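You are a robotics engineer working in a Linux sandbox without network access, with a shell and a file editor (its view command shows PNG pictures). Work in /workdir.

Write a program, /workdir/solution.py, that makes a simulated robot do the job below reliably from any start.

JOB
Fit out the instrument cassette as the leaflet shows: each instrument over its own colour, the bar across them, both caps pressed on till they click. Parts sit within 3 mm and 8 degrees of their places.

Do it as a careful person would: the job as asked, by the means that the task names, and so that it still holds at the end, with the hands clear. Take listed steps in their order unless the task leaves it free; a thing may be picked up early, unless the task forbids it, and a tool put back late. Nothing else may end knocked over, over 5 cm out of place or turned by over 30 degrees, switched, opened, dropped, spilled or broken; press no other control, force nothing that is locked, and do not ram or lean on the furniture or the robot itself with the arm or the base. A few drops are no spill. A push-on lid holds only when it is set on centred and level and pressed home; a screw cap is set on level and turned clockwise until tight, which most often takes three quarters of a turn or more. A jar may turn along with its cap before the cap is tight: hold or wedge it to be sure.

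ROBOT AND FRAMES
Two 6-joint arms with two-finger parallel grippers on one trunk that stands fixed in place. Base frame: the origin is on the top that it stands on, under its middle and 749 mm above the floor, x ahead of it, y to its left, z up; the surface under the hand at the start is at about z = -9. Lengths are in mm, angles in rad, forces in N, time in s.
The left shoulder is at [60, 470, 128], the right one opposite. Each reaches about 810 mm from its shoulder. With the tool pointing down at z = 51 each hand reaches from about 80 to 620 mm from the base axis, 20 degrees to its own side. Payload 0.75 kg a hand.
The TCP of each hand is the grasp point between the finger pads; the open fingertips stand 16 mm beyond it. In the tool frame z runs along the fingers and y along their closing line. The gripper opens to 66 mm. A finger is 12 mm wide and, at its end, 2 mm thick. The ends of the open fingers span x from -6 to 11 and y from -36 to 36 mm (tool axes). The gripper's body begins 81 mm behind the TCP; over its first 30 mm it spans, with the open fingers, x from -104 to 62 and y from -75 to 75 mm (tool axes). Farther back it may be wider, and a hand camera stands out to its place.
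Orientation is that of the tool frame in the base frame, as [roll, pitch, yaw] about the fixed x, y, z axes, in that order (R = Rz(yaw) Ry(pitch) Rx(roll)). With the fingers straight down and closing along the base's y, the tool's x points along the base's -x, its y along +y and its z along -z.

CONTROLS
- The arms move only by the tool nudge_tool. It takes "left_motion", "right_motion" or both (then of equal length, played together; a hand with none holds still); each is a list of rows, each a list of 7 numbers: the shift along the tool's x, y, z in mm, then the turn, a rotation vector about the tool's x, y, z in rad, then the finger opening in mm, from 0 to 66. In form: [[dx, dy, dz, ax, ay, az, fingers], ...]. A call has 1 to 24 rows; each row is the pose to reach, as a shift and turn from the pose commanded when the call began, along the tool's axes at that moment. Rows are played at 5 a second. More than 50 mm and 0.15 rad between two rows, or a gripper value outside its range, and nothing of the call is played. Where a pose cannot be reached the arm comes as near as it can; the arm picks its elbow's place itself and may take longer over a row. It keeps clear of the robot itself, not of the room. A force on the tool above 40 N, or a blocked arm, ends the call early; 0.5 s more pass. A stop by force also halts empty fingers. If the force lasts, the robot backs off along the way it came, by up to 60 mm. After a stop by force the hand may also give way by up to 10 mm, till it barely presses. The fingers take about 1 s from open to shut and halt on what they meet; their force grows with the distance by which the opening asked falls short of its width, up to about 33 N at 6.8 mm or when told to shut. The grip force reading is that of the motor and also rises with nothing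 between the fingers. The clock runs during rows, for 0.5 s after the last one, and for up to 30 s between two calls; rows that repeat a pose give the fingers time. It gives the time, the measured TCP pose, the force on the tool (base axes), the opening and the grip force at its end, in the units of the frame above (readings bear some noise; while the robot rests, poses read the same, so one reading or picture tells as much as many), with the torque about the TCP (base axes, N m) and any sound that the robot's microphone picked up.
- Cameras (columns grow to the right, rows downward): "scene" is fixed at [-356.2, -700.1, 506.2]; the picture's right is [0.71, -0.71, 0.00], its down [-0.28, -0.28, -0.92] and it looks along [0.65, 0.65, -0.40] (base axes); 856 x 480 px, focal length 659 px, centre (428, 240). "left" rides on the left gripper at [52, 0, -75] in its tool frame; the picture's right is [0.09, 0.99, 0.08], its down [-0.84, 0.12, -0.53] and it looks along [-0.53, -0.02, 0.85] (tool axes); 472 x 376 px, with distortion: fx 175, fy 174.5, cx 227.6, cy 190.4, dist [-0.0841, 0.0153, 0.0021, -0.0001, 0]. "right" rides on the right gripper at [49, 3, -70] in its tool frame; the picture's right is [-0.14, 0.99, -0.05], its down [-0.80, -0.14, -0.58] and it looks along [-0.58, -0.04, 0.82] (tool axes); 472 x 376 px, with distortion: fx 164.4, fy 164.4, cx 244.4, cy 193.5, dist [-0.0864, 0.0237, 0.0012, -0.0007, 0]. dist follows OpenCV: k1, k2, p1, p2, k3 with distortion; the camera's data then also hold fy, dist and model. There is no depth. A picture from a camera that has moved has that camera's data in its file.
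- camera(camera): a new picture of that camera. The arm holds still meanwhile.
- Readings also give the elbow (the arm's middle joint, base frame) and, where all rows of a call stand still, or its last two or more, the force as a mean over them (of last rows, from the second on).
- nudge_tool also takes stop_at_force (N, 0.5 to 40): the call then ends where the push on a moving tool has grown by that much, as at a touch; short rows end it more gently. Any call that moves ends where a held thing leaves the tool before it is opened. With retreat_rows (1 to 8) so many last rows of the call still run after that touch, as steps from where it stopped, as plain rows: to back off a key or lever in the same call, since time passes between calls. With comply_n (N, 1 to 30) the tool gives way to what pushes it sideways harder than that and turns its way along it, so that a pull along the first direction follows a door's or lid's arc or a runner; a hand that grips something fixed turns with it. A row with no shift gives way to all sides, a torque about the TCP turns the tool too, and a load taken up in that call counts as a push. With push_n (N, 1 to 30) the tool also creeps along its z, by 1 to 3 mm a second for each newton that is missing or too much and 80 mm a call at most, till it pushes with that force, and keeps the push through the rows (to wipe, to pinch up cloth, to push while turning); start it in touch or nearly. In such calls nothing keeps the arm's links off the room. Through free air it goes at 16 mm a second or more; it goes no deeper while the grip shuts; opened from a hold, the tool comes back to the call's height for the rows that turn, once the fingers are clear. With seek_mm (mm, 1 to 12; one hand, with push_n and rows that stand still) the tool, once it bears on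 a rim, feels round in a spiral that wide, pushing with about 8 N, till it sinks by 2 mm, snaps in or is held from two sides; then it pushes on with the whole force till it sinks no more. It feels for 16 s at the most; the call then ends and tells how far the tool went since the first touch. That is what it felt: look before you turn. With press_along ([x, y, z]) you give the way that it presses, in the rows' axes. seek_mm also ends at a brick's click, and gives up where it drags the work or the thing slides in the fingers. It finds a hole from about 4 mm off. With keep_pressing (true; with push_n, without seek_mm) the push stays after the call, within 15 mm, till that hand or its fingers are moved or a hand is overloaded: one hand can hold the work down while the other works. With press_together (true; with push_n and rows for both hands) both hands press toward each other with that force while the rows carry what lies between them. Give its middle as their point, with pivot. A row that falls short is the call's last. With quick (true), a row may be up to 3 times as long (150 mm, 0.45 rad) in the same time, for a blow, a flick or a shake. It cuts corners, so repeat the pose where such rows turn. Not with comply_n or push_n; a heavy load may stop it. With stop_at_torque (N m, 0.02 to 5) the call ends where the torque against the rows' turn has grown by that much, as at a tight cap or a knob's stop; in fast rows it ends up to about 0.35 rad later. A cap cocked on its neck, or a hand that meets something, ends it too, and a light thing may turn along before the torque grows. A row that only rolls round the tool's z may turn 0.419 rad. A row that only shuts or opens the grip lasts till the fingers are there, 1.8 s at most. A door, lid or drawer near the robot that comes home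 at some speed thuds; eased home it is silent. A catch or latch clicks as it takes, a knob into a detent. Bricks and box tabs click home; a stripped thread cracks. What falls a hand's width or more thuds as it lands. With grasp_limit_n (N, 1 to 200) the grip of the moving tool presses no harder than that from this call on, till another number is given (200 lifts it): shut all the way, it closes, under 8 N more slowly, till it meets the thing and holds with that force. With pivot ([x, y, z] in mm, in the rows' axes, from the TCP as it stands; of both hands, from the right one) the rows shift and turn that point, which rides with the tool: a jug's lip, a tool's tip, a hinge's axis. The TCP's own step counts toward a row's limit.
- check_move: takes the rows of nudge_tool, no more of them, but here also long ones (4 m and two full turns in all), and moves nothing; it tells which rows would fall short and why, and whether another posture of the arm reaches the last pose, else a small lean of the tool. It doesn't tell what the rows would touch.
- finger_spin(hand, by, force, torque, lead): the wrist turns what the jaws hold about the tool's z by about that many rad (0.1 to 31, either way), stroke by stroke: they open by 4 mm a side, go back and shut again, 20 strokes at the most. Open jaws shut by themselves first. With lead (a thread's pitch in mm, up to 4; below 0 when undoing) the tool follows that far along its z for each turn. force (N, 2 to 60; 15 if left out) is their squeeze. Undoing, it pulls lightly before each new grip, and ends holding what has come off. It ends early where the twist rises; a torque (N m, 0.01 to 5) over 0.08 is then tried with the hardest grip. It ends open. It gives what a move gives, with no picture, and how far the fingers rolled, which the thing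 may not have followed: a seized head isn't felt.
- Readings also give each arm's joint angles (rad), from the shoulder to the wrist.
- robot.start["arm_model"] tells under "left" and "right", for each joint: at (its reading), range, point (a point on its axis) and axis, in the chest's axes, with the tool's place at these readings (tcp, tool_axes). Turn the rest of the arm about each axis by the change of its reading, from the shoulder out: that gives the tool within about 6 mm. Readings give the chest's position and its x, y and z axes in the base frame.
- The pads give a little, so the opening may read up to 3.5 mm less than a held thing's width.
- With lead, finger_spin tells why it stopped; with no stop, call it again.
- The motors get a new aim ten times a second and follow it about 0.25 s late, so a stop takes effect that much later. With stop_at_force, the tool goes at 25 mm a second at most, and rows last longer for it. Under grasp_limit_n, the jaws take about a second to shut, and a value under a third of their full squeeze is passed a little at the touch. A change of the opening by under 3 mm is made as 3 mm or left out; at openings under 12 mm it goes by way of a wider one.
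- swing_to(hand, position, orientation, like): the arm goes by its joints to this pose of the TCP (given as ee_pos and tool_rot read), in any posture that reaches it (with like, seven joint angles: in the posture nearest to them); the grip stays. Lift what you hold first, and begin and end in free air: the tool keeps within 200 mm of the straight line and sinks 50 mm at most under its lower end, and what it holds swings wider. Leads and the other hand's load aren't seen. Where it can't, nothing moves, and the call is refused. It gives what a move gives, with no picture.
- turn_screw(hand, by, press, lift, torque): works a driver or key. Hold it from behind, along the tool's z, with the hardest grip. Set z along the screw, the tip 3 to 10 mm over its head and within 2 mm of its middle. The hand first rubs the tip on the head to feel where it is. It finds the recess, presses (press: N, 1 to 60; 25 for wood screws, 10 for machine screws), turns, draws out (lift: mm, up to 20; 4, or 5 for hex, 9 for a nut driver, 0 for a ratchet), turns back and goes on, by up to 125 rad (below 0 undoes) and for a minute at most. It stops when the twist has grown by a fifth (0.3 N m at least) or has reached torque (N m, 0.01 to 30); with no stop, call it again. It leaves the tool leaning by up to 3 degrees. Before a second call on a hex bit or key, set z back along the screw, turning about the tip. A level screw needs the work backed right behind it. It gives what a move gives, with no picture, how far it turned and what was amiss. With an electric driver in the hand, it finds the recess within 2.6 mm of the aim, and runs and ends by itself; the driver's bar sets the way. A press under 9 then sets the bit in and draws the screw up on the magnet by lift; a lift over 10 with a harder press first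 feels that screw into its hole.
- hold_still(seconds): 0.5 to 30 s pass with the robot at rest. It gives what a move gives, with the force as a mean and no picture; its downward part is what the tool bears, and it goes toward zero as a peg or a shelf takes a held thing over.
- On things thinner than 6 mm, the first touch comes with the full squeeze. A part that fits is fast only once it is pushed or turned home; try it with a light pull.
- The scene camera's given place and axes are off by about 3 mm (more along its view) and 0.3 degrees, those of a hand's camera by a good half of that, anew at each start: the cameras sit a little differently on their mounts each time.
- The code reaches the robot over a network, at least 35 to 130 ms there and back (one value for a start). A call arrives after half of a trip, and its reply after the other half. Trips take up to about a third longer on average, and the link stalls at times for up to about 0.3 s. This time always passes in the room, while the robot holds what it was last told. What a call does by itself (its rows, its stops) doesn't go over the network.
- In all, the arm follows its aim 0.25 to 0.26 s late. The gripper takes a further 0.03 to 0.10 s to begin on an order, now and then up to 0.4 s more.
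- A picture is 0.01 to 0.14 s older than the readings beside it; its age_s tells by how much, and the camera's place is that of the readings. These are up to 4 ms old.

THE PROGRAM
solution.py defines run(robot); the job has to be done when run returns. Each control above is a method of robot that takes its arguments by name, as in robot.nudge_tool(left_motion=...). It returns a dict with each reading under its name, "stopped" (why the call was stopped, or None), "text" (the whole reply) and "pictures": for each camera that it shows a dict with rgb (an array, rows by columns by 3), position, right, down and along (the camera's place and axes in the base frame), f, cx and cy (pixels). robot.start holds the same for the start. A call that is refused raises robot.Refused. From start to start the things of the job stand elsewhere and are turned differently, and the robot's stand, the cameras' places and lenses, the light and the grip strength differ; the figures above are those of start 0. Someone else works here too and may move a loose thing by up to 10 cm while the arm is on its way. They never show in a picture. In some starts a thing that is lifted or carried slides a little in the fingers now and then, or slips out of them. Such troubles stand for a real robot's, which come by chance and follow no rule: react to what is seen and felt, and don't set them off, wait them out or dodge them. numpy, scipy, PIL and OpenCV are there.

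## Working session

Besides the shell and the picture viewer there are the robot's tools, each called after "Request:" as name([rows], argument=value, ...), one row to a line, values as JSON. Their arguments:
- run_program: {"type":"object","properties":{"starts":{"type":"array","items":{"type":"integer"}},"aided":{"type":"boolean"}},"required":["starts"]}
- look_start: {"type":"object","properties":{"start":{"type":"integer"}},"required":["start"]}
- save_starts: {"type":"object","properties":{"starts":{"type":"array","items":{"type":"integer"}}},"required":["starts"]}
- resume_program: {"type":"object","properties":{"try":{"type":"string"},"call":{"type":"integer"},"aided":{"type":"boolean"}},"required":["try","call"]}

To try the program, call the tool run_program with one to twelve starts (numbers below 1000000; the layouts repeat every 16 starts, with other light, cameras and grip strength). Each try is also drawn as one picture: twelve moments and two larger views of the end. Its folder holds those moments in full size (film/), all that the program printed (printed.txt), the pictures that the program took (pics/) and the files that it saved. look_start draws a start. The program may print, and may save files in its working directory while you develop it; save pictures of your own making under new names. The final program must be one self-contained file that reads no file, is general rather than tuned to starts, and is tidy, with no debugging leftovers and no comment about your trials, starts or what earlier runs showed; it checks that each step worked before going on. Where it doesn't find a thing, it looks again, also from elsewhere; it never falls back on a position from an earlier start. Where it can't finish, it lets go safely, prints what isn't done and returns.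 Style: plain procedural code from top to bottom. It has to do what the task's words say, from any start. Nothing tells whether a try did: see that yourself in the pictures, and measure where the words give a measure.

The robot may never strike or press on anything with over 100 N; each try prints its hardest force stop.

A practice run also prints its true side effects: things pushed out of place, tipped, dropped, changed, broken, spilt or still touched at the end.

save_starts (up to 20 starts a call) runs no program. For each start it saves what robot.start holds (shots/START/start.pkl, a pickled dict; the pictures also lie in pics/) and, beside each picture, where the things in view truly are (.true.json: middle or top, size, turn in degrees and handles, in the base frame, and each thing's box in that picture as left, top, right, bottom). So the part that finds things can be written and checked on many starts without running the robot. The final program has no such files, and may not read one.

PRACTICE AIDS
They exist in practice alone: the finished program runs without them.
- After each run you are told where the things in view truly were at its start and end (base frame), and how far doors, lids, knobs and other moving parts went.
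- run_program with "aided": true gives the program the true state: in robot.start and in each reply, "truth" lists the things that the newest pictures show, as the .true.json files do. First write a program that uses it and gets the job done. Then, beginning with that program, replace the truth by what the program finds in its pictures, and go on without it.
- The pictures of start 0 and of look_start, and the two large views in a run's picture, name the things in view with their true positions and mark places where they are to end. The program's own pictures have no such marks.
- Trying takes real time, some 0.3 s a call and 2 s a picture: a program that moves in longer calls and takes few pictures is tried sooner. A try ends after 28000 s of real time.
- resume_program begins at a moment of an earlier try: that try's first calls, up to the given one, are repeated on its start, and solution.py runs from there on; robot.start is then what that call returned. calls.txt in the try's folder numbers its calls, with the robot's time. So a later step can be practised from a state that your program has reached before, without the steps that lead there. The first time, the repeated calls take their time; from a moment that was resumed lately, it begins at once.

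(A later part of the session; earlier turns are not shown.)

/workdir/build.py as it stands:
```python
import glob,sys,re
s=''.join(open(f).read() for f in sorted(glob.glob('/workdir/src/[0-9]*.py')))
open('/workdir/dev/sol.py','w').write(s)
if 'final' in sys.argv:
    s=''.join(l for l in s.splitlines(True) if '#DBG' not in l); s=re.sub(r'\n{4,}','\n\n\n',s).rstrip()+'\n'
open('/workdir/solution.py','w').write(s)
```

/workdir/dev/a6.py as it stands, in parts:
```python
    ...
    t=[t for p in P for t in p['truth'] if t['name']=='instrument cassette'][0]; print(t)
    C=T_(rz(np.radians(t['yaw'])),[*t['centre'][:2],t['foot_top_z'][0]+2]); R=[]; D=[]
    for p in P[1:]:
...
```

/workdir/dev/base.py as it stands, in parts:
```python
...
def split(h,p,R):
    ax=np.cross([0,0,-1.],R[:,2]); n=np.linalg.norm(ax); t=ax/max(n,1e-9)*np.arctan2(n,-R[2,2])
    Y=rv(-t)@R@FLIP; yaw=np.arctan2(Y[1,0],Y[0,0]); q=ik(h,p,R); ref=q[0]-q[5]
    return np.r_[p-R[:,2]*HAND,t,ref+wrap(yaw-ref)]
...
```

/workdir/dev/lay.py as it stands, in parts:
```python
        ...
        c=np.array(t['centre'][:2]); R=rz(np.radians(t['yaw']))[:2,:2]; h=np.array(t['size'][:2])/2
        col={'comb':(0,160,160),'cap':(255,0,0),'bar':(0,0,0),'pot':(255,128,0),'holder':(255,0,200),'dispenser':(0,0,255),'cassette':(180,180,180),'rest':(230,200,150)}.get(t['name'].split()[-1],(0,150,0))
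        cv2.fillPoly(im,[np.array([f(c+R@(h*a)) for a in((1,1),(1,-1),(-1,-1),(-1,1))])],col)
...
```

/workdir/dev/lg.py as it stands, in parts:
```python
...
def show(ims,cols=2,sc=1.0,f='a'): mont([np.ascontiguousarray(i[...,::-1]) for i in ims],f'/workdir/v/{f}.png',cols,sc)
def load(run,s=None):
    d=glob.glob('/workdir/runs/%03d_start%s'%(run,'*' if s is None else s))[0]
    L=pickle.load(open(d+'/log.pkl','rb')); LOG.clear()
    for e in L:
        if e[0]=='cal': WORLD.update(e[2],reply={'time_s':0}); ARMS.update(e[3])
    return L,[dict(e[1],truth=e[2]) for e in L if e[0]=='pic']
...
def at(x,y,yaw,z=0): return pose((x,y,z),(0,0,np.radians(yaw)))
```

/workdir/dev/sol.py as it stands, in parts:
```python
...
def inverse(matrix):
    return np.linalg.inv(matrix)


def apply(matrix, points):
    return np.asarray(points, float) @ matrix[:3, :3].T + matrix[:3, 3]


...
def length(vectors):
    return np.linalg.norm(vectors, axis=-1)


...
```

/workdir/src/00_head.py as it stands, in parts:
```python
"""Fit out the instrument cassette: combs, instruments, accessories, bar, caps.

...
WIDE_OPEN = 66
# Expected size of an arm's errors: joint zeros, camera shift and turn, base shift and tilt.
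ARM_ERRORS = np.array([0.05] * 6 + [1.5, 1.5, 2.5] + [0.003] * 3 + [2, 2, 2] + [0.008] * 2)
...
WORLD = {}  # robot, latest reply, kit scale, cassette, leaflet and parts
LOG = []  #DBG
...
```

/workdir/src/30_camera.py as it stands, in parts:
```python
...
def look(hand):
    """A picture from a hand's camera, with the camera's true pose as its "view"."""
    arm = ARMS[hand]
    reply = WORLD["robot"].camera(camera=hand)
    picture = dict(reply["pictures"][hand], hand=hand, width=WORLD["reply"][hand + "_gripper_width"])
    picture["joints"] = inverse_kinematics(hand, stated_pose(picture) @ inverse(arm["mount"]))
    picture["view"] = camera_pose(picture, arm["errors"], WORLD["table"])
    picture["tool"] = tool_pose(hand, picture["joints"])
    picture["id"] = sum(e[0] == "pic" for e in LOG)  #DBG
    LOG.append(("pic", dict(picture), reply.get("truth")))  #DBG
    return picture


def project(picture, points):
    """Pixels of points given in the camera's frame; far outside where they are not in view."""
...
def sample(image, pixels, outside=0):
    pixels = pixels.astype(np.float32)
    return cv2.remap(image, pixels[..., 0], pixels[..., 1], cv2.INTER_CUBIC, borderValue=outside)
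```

```bash
cd /workdir/src && python3 - <<'E'
s=open('00_head.py').read()
s=s.replace('''# Expected size of an arm''','''# Sections of a finger: tool z, its span in x, its span in y beyond half the opening.
FINGER = np.array([(16, -4, 6, 0, 1.5), (0, -9, 10, 1, 8), (-20, -15, 14, 2, 16),
                   (-38, -22, 19, 3.5, 23), (-52, -26, 28, 4, 25), (-68, -22, 22, 4, 25)])
# Expected size of an arm''')
open('00_head.py','w').write(s)
s=open('30_camera.py').read()
s=s.replace('''    LOG.append(("pic", dict(picture), reply.get("truth")))  #DBG
    return picture
''','''    LOG.append(("pic", dict(picture), reply.get("truth")))  #DBG
    picture["free"] = free_of_fingers(picture)
    picture["colour"] = balanced(picture)
    return picture
''')
s+='''def free_of_fingers(picture):
    """An image that is 1 where the fingers leave the view free."""
    free = np.pad(np.ones(np.subtract(picture["rgb"].shape[:2], 4), np.float32), 2)
    to_camera = inverse(picture["view"]) @ picture["tool"]
    for side in (-1, 1):
        sections = [[(x, side * (picture["width"] / 2 + y), z) for x in (x0, x1) for y in (y0, y1)]
                    for z, x0, x1, y0, y1 in FINGER]
        for front, back in zip(sections, sections[1:]):
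            pixels = project(picture, apply(to_camera, front + back))
            hull = cv2.convexHull(np.int32(16 * pixels[pixels[:, 0] > -1e3]))
            cv2.fillConvexPoly(free, hull, 0, shift=4)
    free[int(picture["cy"] + 0.6 * picture["fy"]):] = 0
    return cv2.erode(free, np.ones((3, 3)))


def balanced(picture):
    """The picture's colours, scaled so that the grey that fills most of it is (1, 1, 1)."""
    rgb = picture["rgb"].astype(np.float32) + 1
    pixels = rgb[picture["free"] > 0][::7]
    light = pixels.mean(1)
    grey = (light > 0.6 * np.percentile(light, 80)) & (np.ptp(pixels, axis=1) < 0.4 * light)
    pixels, light = (pixels[grey], light[grey]) if grey.any() else (pixels, light)
    return rgb / (np.median(pixels / light[:, None], axis=0) * np.median(light))


'''
open('30_camera.py','w').write(s)
E
cd .. && python3 build.py && cd dev && cat >> lg.py <<'E'
def prep(p):
    p['free']=free_of_fingers(p); p['colour']=balanced(p); return p
def truth(P): return list({(t['name'],round(t['centre'][0]/5),round(t['centre'][1]/5)):t for p in P for t in p['truth'] or []}.values())
def edge(p):
    im=p['rgb'].copy(); m=p['free'].astype(np.uint8); im[m!=cv2.dilate(m,np.ones((3,3)))]=(255,0,0); return im
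SURV=[(10,0),(12,1),(12,3),(12,4),(12,9),(12,10),(12,11),(12,12),(12,14)]
E
rm -f ../v/a.png; python3 - <<'E'
from lg import *
import collections
S=collections.defaultdict(list); ims=[]
for r,s in SURV:
    L,P=load(r,s); T=truth(P); Q=[prep(p) for p in P[-14:]]
    print(s,[e[2][8:] for e in L if e[0]=='note' and e[2][:4]=='leaf'],[(t['centre'][:2],t['size'][:2],t['yaw']) for t in T if 'leaf' in t['name']])
    for t in T:
        n=t['name'].split(); n=n[0] if t['size'][1]>140 and t['size'][0]<20 else n[-1]
        if n in('molar','premolar','incisor','leaflet','cassette','stand','jaw'): continue
        c=np.array(t['centre']); c[2]=t['foot_top_z'][1]-WORLD['table']-(13 if n=='holder' else 3)
        if n in('rest','holder','dispenser'): c=apply(at(*c[:2],t['yaw'],c[2]),{'rest':(20,0,-12),'holder':(0,6,0),'dispenser':(8,8,0)}[n])
        V=[(length(p['view'][:2,3]-c[:2]),p['id'],p) for p in Q if sample(p['free'],project(p,apply(inverse(p['view']),[[c]])))[0,0]>.9]
        for _,_,p in sorted(V)[:3]:
            uv=project(p,apply(inverse(p['view']),c))+np.dstack(np.mgrid[-3:4,-3:4]); col=sample(cv2.blur(p['colour'],(2,2)),uv).clip(.01); hsv=cv2.cvtColor(col,cv2.COLOR_RGB2HSV).reshape(-1,3)
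            k=np.argsort(-hsv[:,2] if n in('black','bar') else hsv[:,2] if n in('cap','dispenser') else hsv[:,1]*hsv[:,2])[-6]; S[n].append(np.r_[(hsv[k,0]+15)%360-15,hsv[k,1:],col.reshape(-1,3)[k]])
    ims.append(edge(Q[s%14]))
for n,v in S.items(): print('%9s'%n,len(v),*[np.percentile(np.array(v)[:,k],[5,50,95]) for k in range(3)],np.median(v,0)[3:])
show(ims[:8],4,.8)
E
```

```text
0 ['478 536 [497.77   0.11   0.57] [-244.68  214.52] 257.39', '39 40 [481.98   0.07   0.52] [-727.03 -559.86] 230.36'] []
1 ['602 740 [439.17   0.01   0.59] [-125.46  356.75] 277.02', '93 112 [475.35  -0.09   0.57] [-853.06 -433.89] 248.33'] []
3 ['385 524 [522.03   0.11   0.57] [-194.31  280.61] 272.04', '113 119 [518.88   0.11   0.59] [-871.37 -481.93] 256.19'] []
4 ['233 418 [514.79  -0.03   0.57] [-177.47  294.8 ] 269.23', '52 81 [544.65   0.03   0.55] [-815.67 -499.42] 227.49'] []
9 ['460 500 [527.52   0.12   0.58] [-277.64  237.42] 280.75', '29 29 [518.61   0.09   0.52] [-756.91 -561.85] 210.3'] []
10 ['410 463 [466.37   0.05   0.58] [-244.02  216.13] 262.59', '27 29 [362.39  -0.18   0.4 ] [-754.07 -536.06] 228.42'] [([568.0, -16.0], [430.0, 197.0], -93.0)]
11 ['355 418 [488.59   0.05   0.57] [-171.78  253.32] 242.08', '32 47 [525.8    0.03   0.63] [-852.38 -508.12] 209.19'] [([582.0, 38.0], [390.0, 179.0], -93.0)]
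12 ['414 496 [468.6    0.06   0.58] [-136.16  312.58] 260.25', '57 62 [449.36   0.01   0.58] [-742.38 -480.95] 203.99'] []
14 ['342 458 [531.47   0.04   0.58] [-142.74  337.13] 278.2', '45 71 [524.84   0.02   0.55] [-766.73 -443.25] 179.81'] []
     comb 53 [170.83 180.76 184.89] [0.45 0.52 0.65] [0.59 0.71 0.97] [0.34 0.71 0.7 ]
      red 27 [ 1.48  6.93 10.49] [0.65 0.72 0.84] [0.95 1.28 1.53] [1.28 0.44 0.37]
   orange 27 [23.19 26.77 30.08] [0.74 0.83 0.87] [1.19 1.36 1.61] [1.36 0.76 0.25]
   yellow 27 [42.2  46.87 48.8 ] [0.72 0.8  0.86] [1.16 1.5  1.78] [1.5  1.23 0.28]
    green 27 [129.03 132.08 138.1 ] [0.49 0.55 0.58] [0.78 0.94 1.09] [0.41 0.94 0.51]
     blue 27 [216.77 221.46 224.93] [0.6  0.62 0.66] [0.88 1.11 1.32] [0.42 0.62 1.11]
   purple 27 [272.01 278.   280.86] [0.46 0.5  0.52] [0.74 0.98 1.16] [0.8  0.48 0.98]
    black 27 [ 7.62 22.44 47.01] [0.06 0.15 0.29] [0.24 0.29 0.35] [0.29 0.26 0.25]
      pot 26 [22.33 24.62 29.72] [0.69 0.81 0.91] [0.62 0.89 1.16] [0.89 0.46 0.17]
   holder 25 [-13.85 342.14 344.54] [0.42 0.55 0.58] [0.91 1.13 1.44] [1.13 0.51 0.7 ]
dispenser 27 [27.69 33.18 38.32] [0.09 0.11 0.13] [1.19 1.49 1.84] [1.49 1.4  1.31]
      bar 27 [ -4.08  42.29 340.65] [0.01 0.03 0.05] [0.37 0.53 0.62] [0.53 0.52 0.51]
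      cap 53 [26.77 36.   45.86] [0.06 0.12 0.15] [1.19 1.39 1.56] [1.39 1.33 1.24]
     rest 27 [25.59 29.03 32.76] [0.49 0.57 0.62] [0.62 0.69 0.84] [0.69 0.5  0.3 ]
```

View /workdir/v/a.png

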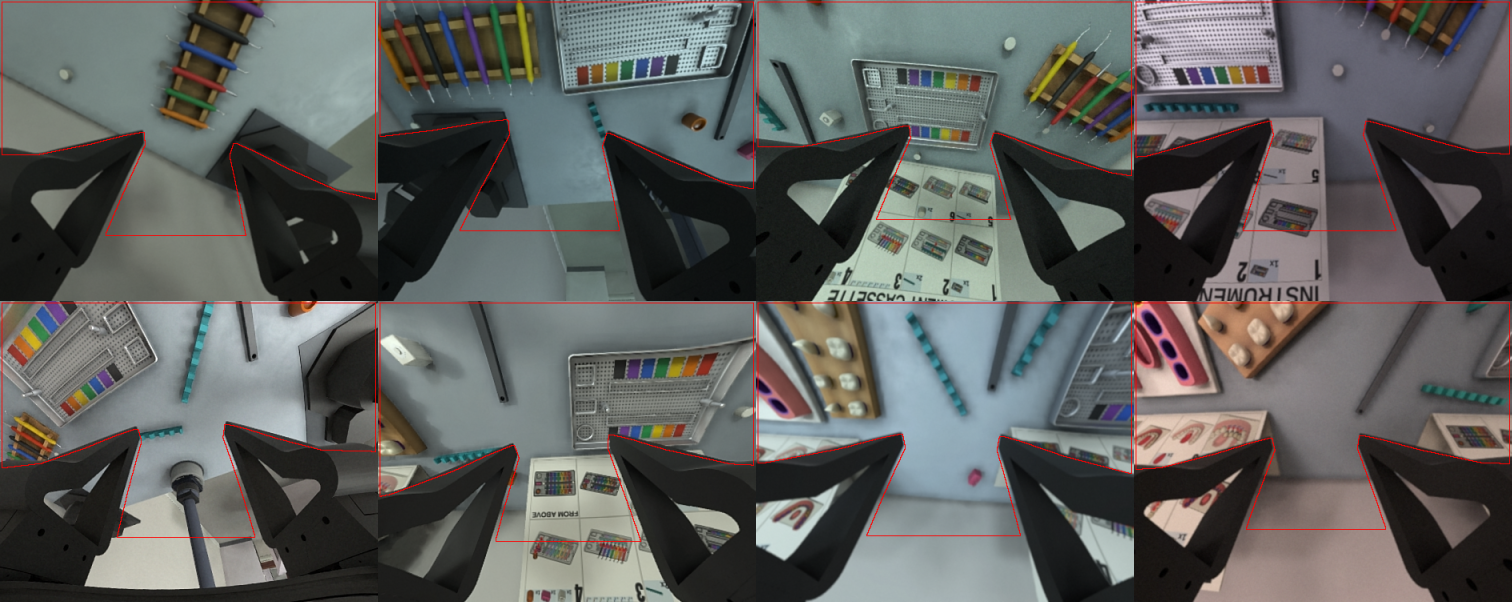

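```bash
cd /workdir && ls . src dev && cat build.py && cat src/00_head.py src/10_geometry.py src/20_motion.py
```

```text
.:
build.py
dev
pics
runs
shots
solution.py
src
start0
v

dev:
a1.py
a10.py
a11.py
a12.py
a13.py
a2.py
a3.py
a4.py
a5.py
a6.py
a7.py
a8.py
a9.py
b1.py
b2.py
b3.py
b4.py
base.py
cal.pkl
cal2.pkl
cal3.pkl
cam.py
kin.py
lay.py
lg.py
mont.py
mosaic.npy
p6.pkl
sol.py
survey_snip.txt

src:
00_head.py
10_geometry.py
20_motion.py
30_camera.py
40_cassette.py
50_obstacles.py
80_start.py
90_run.py
import glob,sys,re
s=''.join(open(f).read() for f in sorted(glob.glob('/workdir/src/[0-9]*.py')))
open('/workdir/dev/sol.py','w').write(s)
if 'final' in sys.argv:
    s=''.join(l for l in s.splitlines(True) if '#DBG' not in l); s=re.sub(r'\n{4,}','\n\n\n',s).rstrip()+'\n'
open('/workdir/solution.py','w').write(s)
"""Fit out the instrument cassette: combs, instruments, accessories, bar, caps.

The arms are soft and misread their joints, so each is first calibrated against the
perforated floor of the cassette. The hand cameras then survey the table. Every part is
measured close up, gripped, measured again in the fingers, lined up with its place,
lowered till it is seated, and checked after the fingers have let go.

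Poses are 4 x 4 matrices in mm. The world is the base frame with z = 0 on the table.
The cassette's frame lies in the middle of its floor, with x toward the pockets.
"""
import itertools
import pickle, time, traceback  #DBG

import cv2
import numpy as np
from scipy.optimize import linear_sum_assignment
from scipy.spatial import cKDTree
from scipy.spatial.transform import Rotation

# The robot.
SIDES = {"left": 1, "right": -1}
SHOULDER = np.array([60, 470, 128.1])
UPPER_ARM = np.array([59.5, 0, 300])
FOREARM = 300
WRIST_TO_TCP = 199.8
TCP_TO_TIP = 16
JOINT_LOW = np.array([-2.9, -1.7, 0.45, -1.4, 0.25, -3.0])
JOINT_HIGH = np.array([2.9, 1.17, 2.95, 1.4, 2.15, 3.0])
JOINT_LAG = np.array([[-3, -36, -9, -2, -4, -3], [3, 0, 2, 2, 4, 3]]) / 1000  # going down, up
WIDE_OPEN = 66
# Sections of a finger: tool z, its span in x, its span in y beyond half the opening.
FINGER = np.array([(16, -4, 6, 0, 1.5), (0, -9, 10, 1, 8), (-20, -15, 14, 2, 16),
                   (-38, -22, 19, 3.5, 23), (-52, -26, 28, 4, 25), (-68, -22, 22, 4, 25)])
# Expected size of an arm's errors: joint zeros, camera shift and turn, base shift and tilt.
ARM_ERRORS = np.array([0.05] * 6 + [1.5, 1.5, 2.5] + [0.003] * 3 + [2, 2, 2] + [0.008] * 2)

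# The cassette, at a kit scale of 1.
HOLE_PITCH = np.array([6.734, 6.863])
HOLE_COUNT = np.array([40, 23])
FIRST_HOLE = np.array([-131.3, -75.25])
FLOOR_HEIGHT = 4
SLOTS = -104.8 + 26 * np.arange(7)
PATCH_ROW = 63.5

ARMS = {}  # by hand: command, joints, opening, lags and errors
WORLD = {}  # robot, latest reply, kit scale, cassette, leaflet and parts
LOG = []  #DBG


def note(*items):  #DBG
    LOG.append(("note", WORLD["reply"]["time_s"], " ".join(np.array2string(np.asarray(i), precision=2, suppress_small=True, max_line_width=200) if isinstance(i, (np.ndarray, float)) else str(i) for i in items)))  #DBG


# ---------------------------------------------------------------- geometry

def pose(shift=(0, 0, 0), turn=(0, 0, 0)):
    matrix = np.eye(4)
    matrix[:3, :3] = cv2.Rodrigues(np.array(turn, float))[0]
    matrix[:3, 3] = shift
    return matrix


def inverse(matrix):
    return np.linalg.inv(matrix)


def apply(matrix, points):
    return np.asarray(points, float) @ matrix[:3, :3].T + matrix[:3, 3]


def turn_of(matrix):
    return Rotation.from_matrix(matrix[:3, :3]).as_rotvec()


def yaw_of(matrix):
    return np.arctan2(matrix[1, 0], matrix[0, 0])


def raised(matrix, height):
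    return pose((0, 0, height)) @ matrix


def length(vectors):
    return np.linalg.norm(vectors, axis=-1)


def pointing_down(point, yaw=0.0, lean=(0, 0)):
    """A tool pose at point, its wrist leaning toward x and y by the given angles."""
    return pose(point, (-lean[1], lean[0], 0)) @ pose(turn=(0, 0, yaw)) @ np.diag([-1, 1, -1, 1])


def solve(residuals, spread, rounds=3, start=None):
    """Robust least squares for unknowns that are expected to be within spread of zero."""
    spread = np.asarray(spread, float)
    unit = np.eye(len(spread))
    x = np.zeros(len(spread)) if start is None else start / spread
    for _ in range(rounds):
        misfit = residuals(x * spread)
        slopes = np.array([residuals((x + 1e-4 * e) * spread) - misfit for e in unit]) / 1e-4
        weighted = slopes / (1 + (misfit / max(2.5, 3 * np.median(abs(misfit)))) ** 2)
        x -= np.linalg.solve(weighted @ slopes.T + unit, weighted @ misfit + x)
    return x * spread


def shoulder(hand):
    return SHOULDER * (1, SIDES[hand], 1)


def forward_kinematics(hand, q):
    return (pose(shoulder(hand), (0, 0, q[0])) @ pose(turn=(0, q[1], 0))
            @ pose(UPPER_ARM, (0, q[2], 0)) @ pose((0, 0, FOREARM), (0, 0, q[3]))
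            @ pose(turn=(0, q[4], 0)) @ pose((0, 0, WRIST_TO_TCP), (0, 0, q[5])))


def inverse_kinematics(hand, tool):
    """Joint angles for a tool pose; the elbow comes out straight where it is too far."""
    x, y, z = tool[:3, 3] - WRIST_TO_TCP * tool[:3, 2] - shoulder(hand)
    upper, crook = length(UPPER_ARM), np.arctan2(UPPER_ARM[0], UPPER_ARM[2])
    cosine = (x * x + y * y + z * z - upper ** 2 - FOREARM ** 2) / (2 * upper * FOREARM)
    bend = np.arccos(np.clip(cosine, -1, 1))
    waist = np.arctan2(y, x)
    slope = (np.arctan2(np.hypot(x, y), z)
             - np.arctan2(FOREARM * np.sin(bend), upper + FOREARM * np.cos(bend)))
    wrist = pose(turn=(0, -slope - bend, 0)) @ pose(turn=(0, 0, -waist)) @ tool
    return np.array([waist, slope - crook, bend + crook, np.arctan2(wrist[1, 2], wrist[0, 2]),
                     np.arccos(np.clip(wrist[2, 2], -1, 1)), np.arctan2(wrist[2, 1], -wrist[2, 0])])


def arm_base(hand, errors, table):
    centre = shoulder(hand)
    return pose(centre + errors[12:15] - (0, 0, table), (*errors[15:], 0)) @ pose(-centre)


def tool_pose(hand, joints=None):
    """Where the tool truly is at these joint readings, by default the present ones."""
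    arm = ARMS[hand]
    joints = arm["joints"] if joints is None else joints
    return (arm_base(hand, arm["errors"], WORLD["table"])
            @ forward_kinematics(hand, joints + arm["errors"][:6]))


def joints_for(hand, tool):
    """The joint readings at which the tool truly has this pose."""
    errors = ARMS[hand]["errors"]
    base = arm_base(hand, errors, WORLD["table"])
    return inverse_kinematics(hand, inverse(base) @ tool) - errors[:6]


def reachable(hand, tool, margin=0.06):
    joints = joints_for(hand, tool)
    return np.all(joints > JOINT_LOW + margin) and np.all(joints < JOINT_HIGH - margin)


# ---------------------------------------------------------------- motion

def take_readings(reply, restart=False):
    """Note a reply's joint angles. After a stop, commands go on from the measured poses."""
    WORLD["reply"] = reply
    for hand, arm in ARMS.items():
        turn = Rotation.from_euler("xyz", reply[hand + "_tool_rot"]).as_rotvec()
        measured = pose(reply[hand + "_ee_pos"], turn)
        arm["joints"] = inverse_kinematics(hand, measured)
        if restart:
            arm["command"] = arm["joints"]


def drive(hand, commands, opening=None, step=45, rest=0):
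    """Move through joint commands, in rows of at most step mm, then rest for some rows."""
    arm = ARMS[hand]
    arm["opening"] = arm["opening"] if opening is None else opening
    path = [arm["command"]]
    for goal in commands:
        start = path[-1]
        trace = [forward_kinematics(hand, start + (goal - start) * t) for t in np.linspace(0, 1, 7)]
        pieces = [inverse(a) @ b for a, b in zip(trace, trace[1:])]
        count = 1 + int(6 * max(max(length(p[:3, 3]) / step, length(turn_of(p)) / 0.14) for p in pieces))
        path += [start + (goal - start) * (i + 1) / count for i in range(count)]
    path = path[1:] + path[-1:] * rest
    for first in range(0, len(path), 24):
        origin = inverse(forward_kinematics(hand, arm["command"]))
        moves = [origin @ forward_kinematics(hand, q) for q in path[first:first + 24]]
        rows = [np.r_[m[:3, 3], turn_of(m), arm["opening"]].tolist() for m in moves]
        reply = WORLD["robot"].nudge_tool(**{hand + "_motion": rows})
        arm["command"] = path[first + len(rows) - 1]
        stop = reply["stopped"] or ("out of reach" in reply["text"] and "out of reach")
        take_readings(reply, restart=bool(stop))
        LOG.append(("move", hand, arm["command"], arm["joints"], {k: v for k, v in reply.items() if k != "pictures"}))  #DBG
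        if stop:
            raise RuntimeError(f"the {hand} arm stopped: {stop}")


def follow(hand, poses, opening=None, step=45, free=True):
    """Move through true tool poses, leading each joint by what friction makes it lag.

    After a move through free air, what is still missing corrects those lags.
    """
    arm = ARMS[hand]
    joints, lead, commands = arm["joints"], arm["command"] - arm["joints"], []
    for tool in poses:
        if not reachable(hand, tool, margin=0):
            raise RuntimeError(f"the {hand} arm cannot reach that far")
        goal = joints_for(hand, tool)
        moving, way = abs(goal - joints) > 0.001, (goal > joints).astype(int)
        for q in (joints, goal):
            load = np.array([1, 0.6 * (np.sin(q[1] + 0.2) + np.sin(q[1] + q[2])), 1, 1, 1, 1])
            lead = np.where(moving, arm["lag"][way, range(6)] * load, lead)
            if q is goal or abs(goal - joints).max() > 0.02:
                commands.append(q + lead)
        joints = goal
    far = abs(joints - arm["joints"]).max() > 0.1 or len(poses) > 1
    drive(hand, commands, opening, step, rest=2 * far)
    if free:
        missing = np.clip(joints - arm["joints"], -0.015, 0.015)
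        arm["lag"][way, range(6)] += 0.6 * moving * missing
    LOG.append(("goal", hand, joints, poses[-1], tool_pose(hand)))  #DBG


def settle(hand, tool, tolerance=1.0, points=((0, 0, TCP_TO_TIP),), tries=6):
    """Go to a pose and correct till these points of the tool are within tolerance of it."""
    for i in range(tries):
        follow(hand, [tool])
        miss = apply(tool_pose(hand), points) - apply(tool, points)
        if length(miss * (1, 1, 0.5)).max() < tolerance:
            break
    note("settle", i + 1, miss.ravel())  #DBG


def set_fingers(hand, opening):
    drive(hand, [], opening, rest=3)


def park(hand):
    """Take a hand that is clear of the table to its own side, and renew its command there."""
    arm = ARMS[hand]
    follow(hand, [pointing_down((320, 370 * SIDES[hand], 210))])
    aim = forward_kinematics(hand, arm["command"])
    take_readings(WORLD["robot"].swing_to(
        hand=hand, position=aim[:3, 3].tolist(), like=WORLD["reply"][hand + "_joint angles"],
        orientation=Rotation.from_matrix(aim[:3, :3]).as_euler("xyz").tolist()))
    LOG.append(("swing", hand))  #DBG
```

```bash
cd /workdir && cat src/30_camera.py src/40_cassette.py
```

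```text
# ---------------------------------------------------------------- pictures

def camera_pose(picture, errors, table):
    hand = picture["hand"]
    return (arm_base(hand, errors, table) @ forward_kinematics(hand, picture["joints"] + errors[:6])
            @ ARMS[hand]["mount"] @ pose(errors[6:9], errors[9:12]))


def stated_pose(picture):
    axes = np.column_stack([picture["right"], picture["down"], picture["along"]])
    return pose(picture["position"], turn_of(axes))


def look(hand):
    """A picture from a hand's camera, with the camera's true pose as its "view"."""
    arm = ARMS[hand]
    reply = WORLD["robot"].camera(camera=hand)
    picture = dict(reply["pictures"][hand], hand=hand, width=WORLD["reply"][hand + "_gripper_width"])
    picture["joints"] = inverse_kinematics(hand, stated_pose(picture) @ inverse(arm["mount"]))
    picture["view"] = camera_pose(picture, arm["errors"], WORLD["table"])
    picture["tool"] = tool_pose(hand, picture["joints"])
    picture["id"] = sum(e[0] == "pic" for e in LOG)  #DBG
    LOG.append(("pic", dict(picture), reply.get("truth")))  #DBG
    picture["free"] = free_of_fingers(picture)
    picture["colour"] = balanced(picture)
    return picture


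def project(picture, points):
    """Pixels of points given in the camera's frame; far outside where they are not in view."""
    depth = np.maximum(points[..., 2], 1e-3)
    x, y = points[..., 0] / depth, points[..., 1] / depth
    r2 = np.minimum(x * x + y * y, 9)
    k1, k2, p1, p2, k3 = picture["dist"]
    gain = 1 + r2 * (k1 + r2 * (k2 + r2 * k3))
    column = picture["f"] * (x * gain + 2 * p1 * x * y + p2 * (r2 + 2 * x * x)) + picture["cx"]
    row = picture["fy"] * (y * gain + p1 * (r2 + 2 * y * y) + 2 * p2 * x * y) + picture["cy"]
    return np.where(r2[..., None] < 9, np.stack([column, row], -1) - 0.5, -1e4)


def rays(picture, pixels):
    """Directions of pixels in the camera's frame, scaled to a depth of 1."""
    lens = np.array([[picture["f"], 0, picture["cx"] - 0.5],
                     [0, picture["fy"], picture["cy"] - 0.5], [0, 0, 1]])
    flat = cv2.undistortPointsIter(np.asarray(pixels, float).reshape(-1, 1, 2), lens,
                                   np.array(picture["dist"], float), None, None, (3, 30, 1e-6))
    return np.c_[flat[:, 0], np.ones(len(flat))]


def sample(image, pixels, outside=0):
    pixels = pixels.astype(np.float32)
    return cv2.remap(image, pixels[..., 0], pixels[..., 1], cv2.INTER_CUBIC, borderValue=outside)


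def free_of_fingers(picture):
    """An image that is 1 where the fingers leave the view free."""
    free = np.pad(np.ones(np.subtract(picture["rgb"].shape[:2], 4), np.float32), 2)
    to_camera = inverse(picture["view"]) @ picture["tool"]
    for side in (-1, 1):
        sections = [[(x, side * (picture["width"] / 2 + y), z) for x in (x0, x1) for y in (y0, y1)]
                    for z, x0, x1, y0, y1 in FINGER]
        for front, back in zip(sections, sections[1:]):
            pixels = project(picture, apply(to_camera, front + back))
            hull = cv2.convexHull(np.int32(16 * pixels[pixels[:, 0] > -1e3]))
            cv2.fillConvexPoly(free, hull, 0, shift=4)
    free[int(picture["cy"] + 0.6 * picture["fy"]):] = 0
    return cv2.erode(free, np.ones((3, 3)))


def balanced(picture):
    """The picture's colours, scaled so that the grey that fills most of it is (1, 1, 1)."""
    rgb = picture["rgb"].astype(np.float32) + 1
    pixels = rgb[picture["free"] > 0][::7]
    light = pixels.mean(1)
    grey = (light > 0.6 * np.percentile(light, 80)) & (np.ptp(pixels, axis=1) < 0.4 * light)
    pixels, light = (pixels[grey], light[grey]) if grey.any() else (pixels, light)
    return rgb / (np.median(pixels / light[:, None], axis=0) * np.median(light))


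# ---------------------------------------------------------------- the cassette

def find_holes(picture, view):
    """Small dark round spots, as points on the cassette's floor seen from view in its frame."""
    reach = np.arange(-170, 170, 0.5)
    xs, ys = view[0, 3] + 60 * view[0, 2] + reach, view[1, 3] + 60 * view[1, 2] + reach
    floor = np.dstack(np.meshgrid(xs, ys, 0))
    grey = np.log(picture["rgb"].mean(2, dtype=np.float32) + 8)
    flat = sample(grey, project(picture, apply(inverse(view), floor)))
    spots = cv2.GaussianBlur(flat, (0, 0), 3.6) - cv2.GaussianBlur(flat, (0, 0), 1.8)
    peaks = (spots == cv2.dilate(spots, np.ones((7, 7)))) & (spots > 0.015) & (flat > 3)
    j, i = np.add(np.nonzero(peaks[1:-1, 1:-1]), 1)
    xx = spots[j, i + 1] + spots[j, i - 1] - 2 * spots[j, i] - 1e-9
    yy = spots[j + 1, i] + spots[j - 1, i] - 2 * spots[j, i] - 1e-9
    xy = (spots[j + 1, i + 1] + spots[j - 1, i - 1] - spots[j + 1, i - 1] - spots[j - 1, i + 1]) / 4
    holes = np.c_[xs[i] - (spots[j, i + 1] - spots[j, i - 1]) / (4 * xx),
                  ys[j] - (spots[j + 1, i] - spots[j - 1, i]) / (4 * yy)]
    return holes[xx * yy - xy ** 2 > 0.22 * (xx + yy) ** 2]


def hole_kinds(cells):
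    """For cells of the grid: 1 where a hole lies open, -1 where none shows, else 0."""
    x, y = np.moveaxis(FIRST_HOLE + cells * HOLE_PITCH, -1, 0)
    y, by_slots = abs(y), abs(x - SLOTS[3]) < 95
    covered = (abs(y - 41) < 3) | ((y > 51) & (abs((x - SLOTS[0] + 13) % 26 - 13) < 9))
    outside = np.any((cells < 0) | (cells >= HOLE_COUNT), axis=-1)
    none = outside | (by_slots & covered) | ((x > 92) & (abs(y - 14) < 3))
    return np.where(none, -1, ~(by_slots & (y > 44)))


def count_off(picture, view, cells):
    """The whole number of cells by which a grid fit is off, going by holes and colour patches."""
    scale = WORLD["scale"]
    shifts = np.array(list(itertools.product(range(-30, 31), range(-22, 23))))
    doubt = (hole_kinds(cells + shifts[:, None]) < 0).sum(1) + 4 * length(shifts) ** 0.25
    likely = np.argsort(doubt)[:60]
    edges = np.array([(1, -0.5), (1, 0.5), (-1, -0.5), (-1, 0.5), (-0.5, 1), (0.5, 1), (-0.5, -1), (0.5, -1)])
    middles = np.array(list(itertools.product(SLOTS, (-PATCH_ROW, PATCH_ROW))))
    light = []
    for margin in (-2.5, 2.5):
        spots = (middles[:, None] + edges * np.add((10.5, 15.5), margin)).reshape(-1, 2)
        spots = np.pad(spots - shifts[likely, None] * HOLE_PITCH, ((0, 0), (0, 0), (0, 1))) * scale
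        light.append(sample(picture["rgb"].min(2), project(picture, apply(inverse(view), spots))))
    doubt = doubt[likely] - 0.5 * (light[1] > 1.3 * light[0] + 8).sum(1)
    picture["votes"] = shifts[likely[doubt.argmin()]], np.sort(doubt)[:2].round(), len(cells)  #DBG
    return shifts[likely[doubt.argmin()]]


def locate_cassette(picture, rough=False):
    """The camera's pose in the cassette's frame, from the grid of holes in its floor, or None.

    Unless rough, the camera's height and tilt are trusted and few holes suffice.
    """
    pitch, first = HOLE_PITCH * WORLD["scale"], FIRST_HOLE * WORLD["scale"]
    view = inverse(WORLD["cassette"]) @ picture["view"]
    holes = find_holes(picture, view)
    if len(holes) < 30:
        return None
    sight = apply(inverse(view), np.c_[holes, np.zeros(len(holes))])
    sight /= sight[:, 2:]
    crowd = cKDTree(holes).query_ball_point(holes, 15, return_length=True)
    seed = holes[np.argmax(np.minimum(crowd, 12) - length(holes - view[:2, 3]) / 40)]
    distance = length(holes - seed)

    # Turn, size and phase of the grid around the seed.
    radius = 20 if rough else 70
    near = (holes - seed)[distance < radius] @ (1, 1j)
    zooms = np.arange(0.8, 1.25, 0.02) if rough else [1]
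    tries = np.outer(zooms, np.exp(1j * np.arange(-0.75, 0.75, 0.4 / radius))).ravel()
    turned = np.outer(tries, near)
    waves = np.exp(2j * np.pi * np.dstack([turned.real, turned.imag]) / pitch).mean(1)
    best = abs(waves).sum(1).argmax()
    onto = first + pitch * np.round((seed - first) / pitch) - pitch * np.angle(waves[best]) / (2 * np.pi)
    view = pose((*-seed, 0)) @ view
    view[:3, 3] *= abs(tries[best])
    view = pose((*onto, 0), (0, 0, np.angle(tries[best]))) @ view

    # Fit the pose to ever more holes, then count off which holes they are.
    spread = [9, 9, 30, 0.1, 0.1, 0.1] if rough else [3, 3, 0.3, 0.001, 0.001, 0.03]
    for limit in (20, 30, 45, 70, 110, 400, None) if rough else (70, 400, None):
        down = sight @ view[:3, :3].T
        cells = (view[:2, 3] - down[:, :2] * view[2, 3] / down[:, 2:] - first) / pitch
        on_grid = length(cells - cells.round()) < (0.2 if limit else 0.1)
        cells = cells.round()
        if limit:
            on_grid &= distance < limit
        else:
            shift = count_off(picture, view, cells[on_grid])
            view, cells = pose((*shift * pitch, 0)) @ view, cells + shift
            on_grid &= hole_kinds(cells) > 0
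        if on_grid.sum() < (6 if limit else 80 if rough else 30):
            return None
        grid = np.c_[first + pitch * cells[on_grid], np.zeros(on_grid.sum())] - view[:3, 3]

        def misfit(x):
            seen = apply(inverse(pose(x[:3], x[3:])), grid) @ view[:3, :3]
            return (seen[:, :2] / seen[:, 2:] - sight[on_grid, :2]).ravel() * picture["f"] / 0.1

        x = solve(misfit, spread, rounds=2 if limit else 4)
        view = pose(view[:3, 3] + x[:3], x[3:]) @ pose(-view[:3, 3]) @ view
    picture["fit"] = [on_grid.sum()]  #DBG
    return view


def fit_errors(pictures):
    """Explain the cassette's pose in all these pictures; return each picture's misfit."""
    cassette, count = WORLD["cassette"], len(ARM_ERRORS)

    def unpack(x):
        errors = dict(zip(SIDES, x[5:].reshape(2, count)))
        return cassette @ pose((x[0], x[1], 0), (0, 0, x[2])), x[3], 1 + x[4], errors

    def misfit(x):
        place, table, scale, errors = unpack(x)
        rows = []
        for picture in pictures:
            view = inverse(place) @ camera_pose(picture, errors[picture["hand"]], table)
            turn = view[:3, :3] @ picture["located"][:3, :3].T
            rows += [(view[:3, 3] - picture["located"][:3, 3] * scale) / 0.2,
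                     turn[(2, 0, 1), (1, 2, 0)] / 0.0007]
        return np.ravel(rows)

    start = np.r_[0, 0, 0, WORLD["table"], WORLD["scale"] - 1, ARMS["left"]["errors"], ARMS["right"]["errors"]]
    x = solve(misfit, np.r_[300, 300, 1, 15, 0.04, ARM_ERRORS, ARM_ERRORS], 4, start)
    WORLD["cassette"], WORLD["table"], WORLD["scale"], errors = unpack(x)
    for hand in SIDES:
        ARMS[hand]["errors"] = errors[hand]
    return abs(misfit(x)).reshape(-1, 6).max(1)


def drawn_in(hand, tool):
    """The pose, moved toward the shoulder as far as is needed to reach it."""
    toward = (shoulder(hand) - tool[:3, 3]) * (1, 1, 0)
    for share in np.arange(0, 0.6, 0.02):
        if reachable(hand, pose(toward * share) @ tool, margin=0.12):
            break
    return pose(toward * share) @ tool


def sight_cassette(hand, tool, pictures):
    """Look at the cassette from a tool pose and improve the calibration with what is seen."""
    follow(hand, [drawn_in(hand, tool)])
    picture = look(hand)
    view = locate_cassette(picture, rough=True)
    if view is None:
        note("no cassette", picture["id"])  #DBG
        return False
    view[:3, 3] /= WORLD["scale"]
    pictures.append(dict(picture, located=view))
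    m = fit_errors(pictures)
    note("cal", picture["id"], picture["votes"], picture["fit"][0], m.max(), m[-1], WORLD["scale"], WORLD["table"])  #DBG
    return True


def calibrate():
    """Find the cassette and, from views of it all round, the errors of both arms."""
    # Aim along and across the cassette, lean ahead and to the hand's side, yaw, distance.
    views = [(60, 0, 0, 0.1, 0, 100), (70, -30, -0.45, 0, 1.5, 90), (10, 0, -0.25, 0.5, 3.1, 110),
             (90, -40, 0.2, 0.1, 3.1, 85), (90, -30, -0.1, -0.3, 1.5, 85),
             (40, 20, -0.4, 0.3, 0, 85), (-30, 0, -0.2, 0.55, -1.5, 130), (90, 10, 0, 0, -1.5, 80)]
    pictures = []
    for hand, side in SIDES.items():
        for x, y in ((300, 80), (300, 200), (300, -40), (200, 120), (390, 120)):
            if sight_cassette(hand, pointing_down((x, y * side + 50 * (side < 0), 120)), pictures):
                break
        else:
            raise RuntimeError("the cassette was not found")
        for along, across, ahead, aside, yaw, distance in views:
            aim = apply(WORLD["cassette"], (-along * side, across, 0))
            tool = pointing_down(aim, -yaw * side, (ahead, aside * side)) @ pose((-15, 0, -distance))
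            sight_cassette(hand, tool, pictures)
        follow(hand, [drawn_in(hand, raised(tool_pose(hand), 70))])
        park(hand)
    misfits = fit_errors(pictures)
    note("misfits", misfits, WORLD["cassette"][:3, 3], np.degrees(yaw_of(WORLD["cassette"])))  #DBG
    for h in SIDES: note(h, ARMS[h]["errors"] * np.where(ARM_ERRORS < 1, 1000, 1))  #DBG
    LOG.append(("cal", [(p["id"], p["located"]) for p in pictures], {k: v for k, v in WORLD.items() if k not in ("robot", "reply")}, {h: dict(a) for h, a in ARMS.items()}))  #DBG
    return pictures
```

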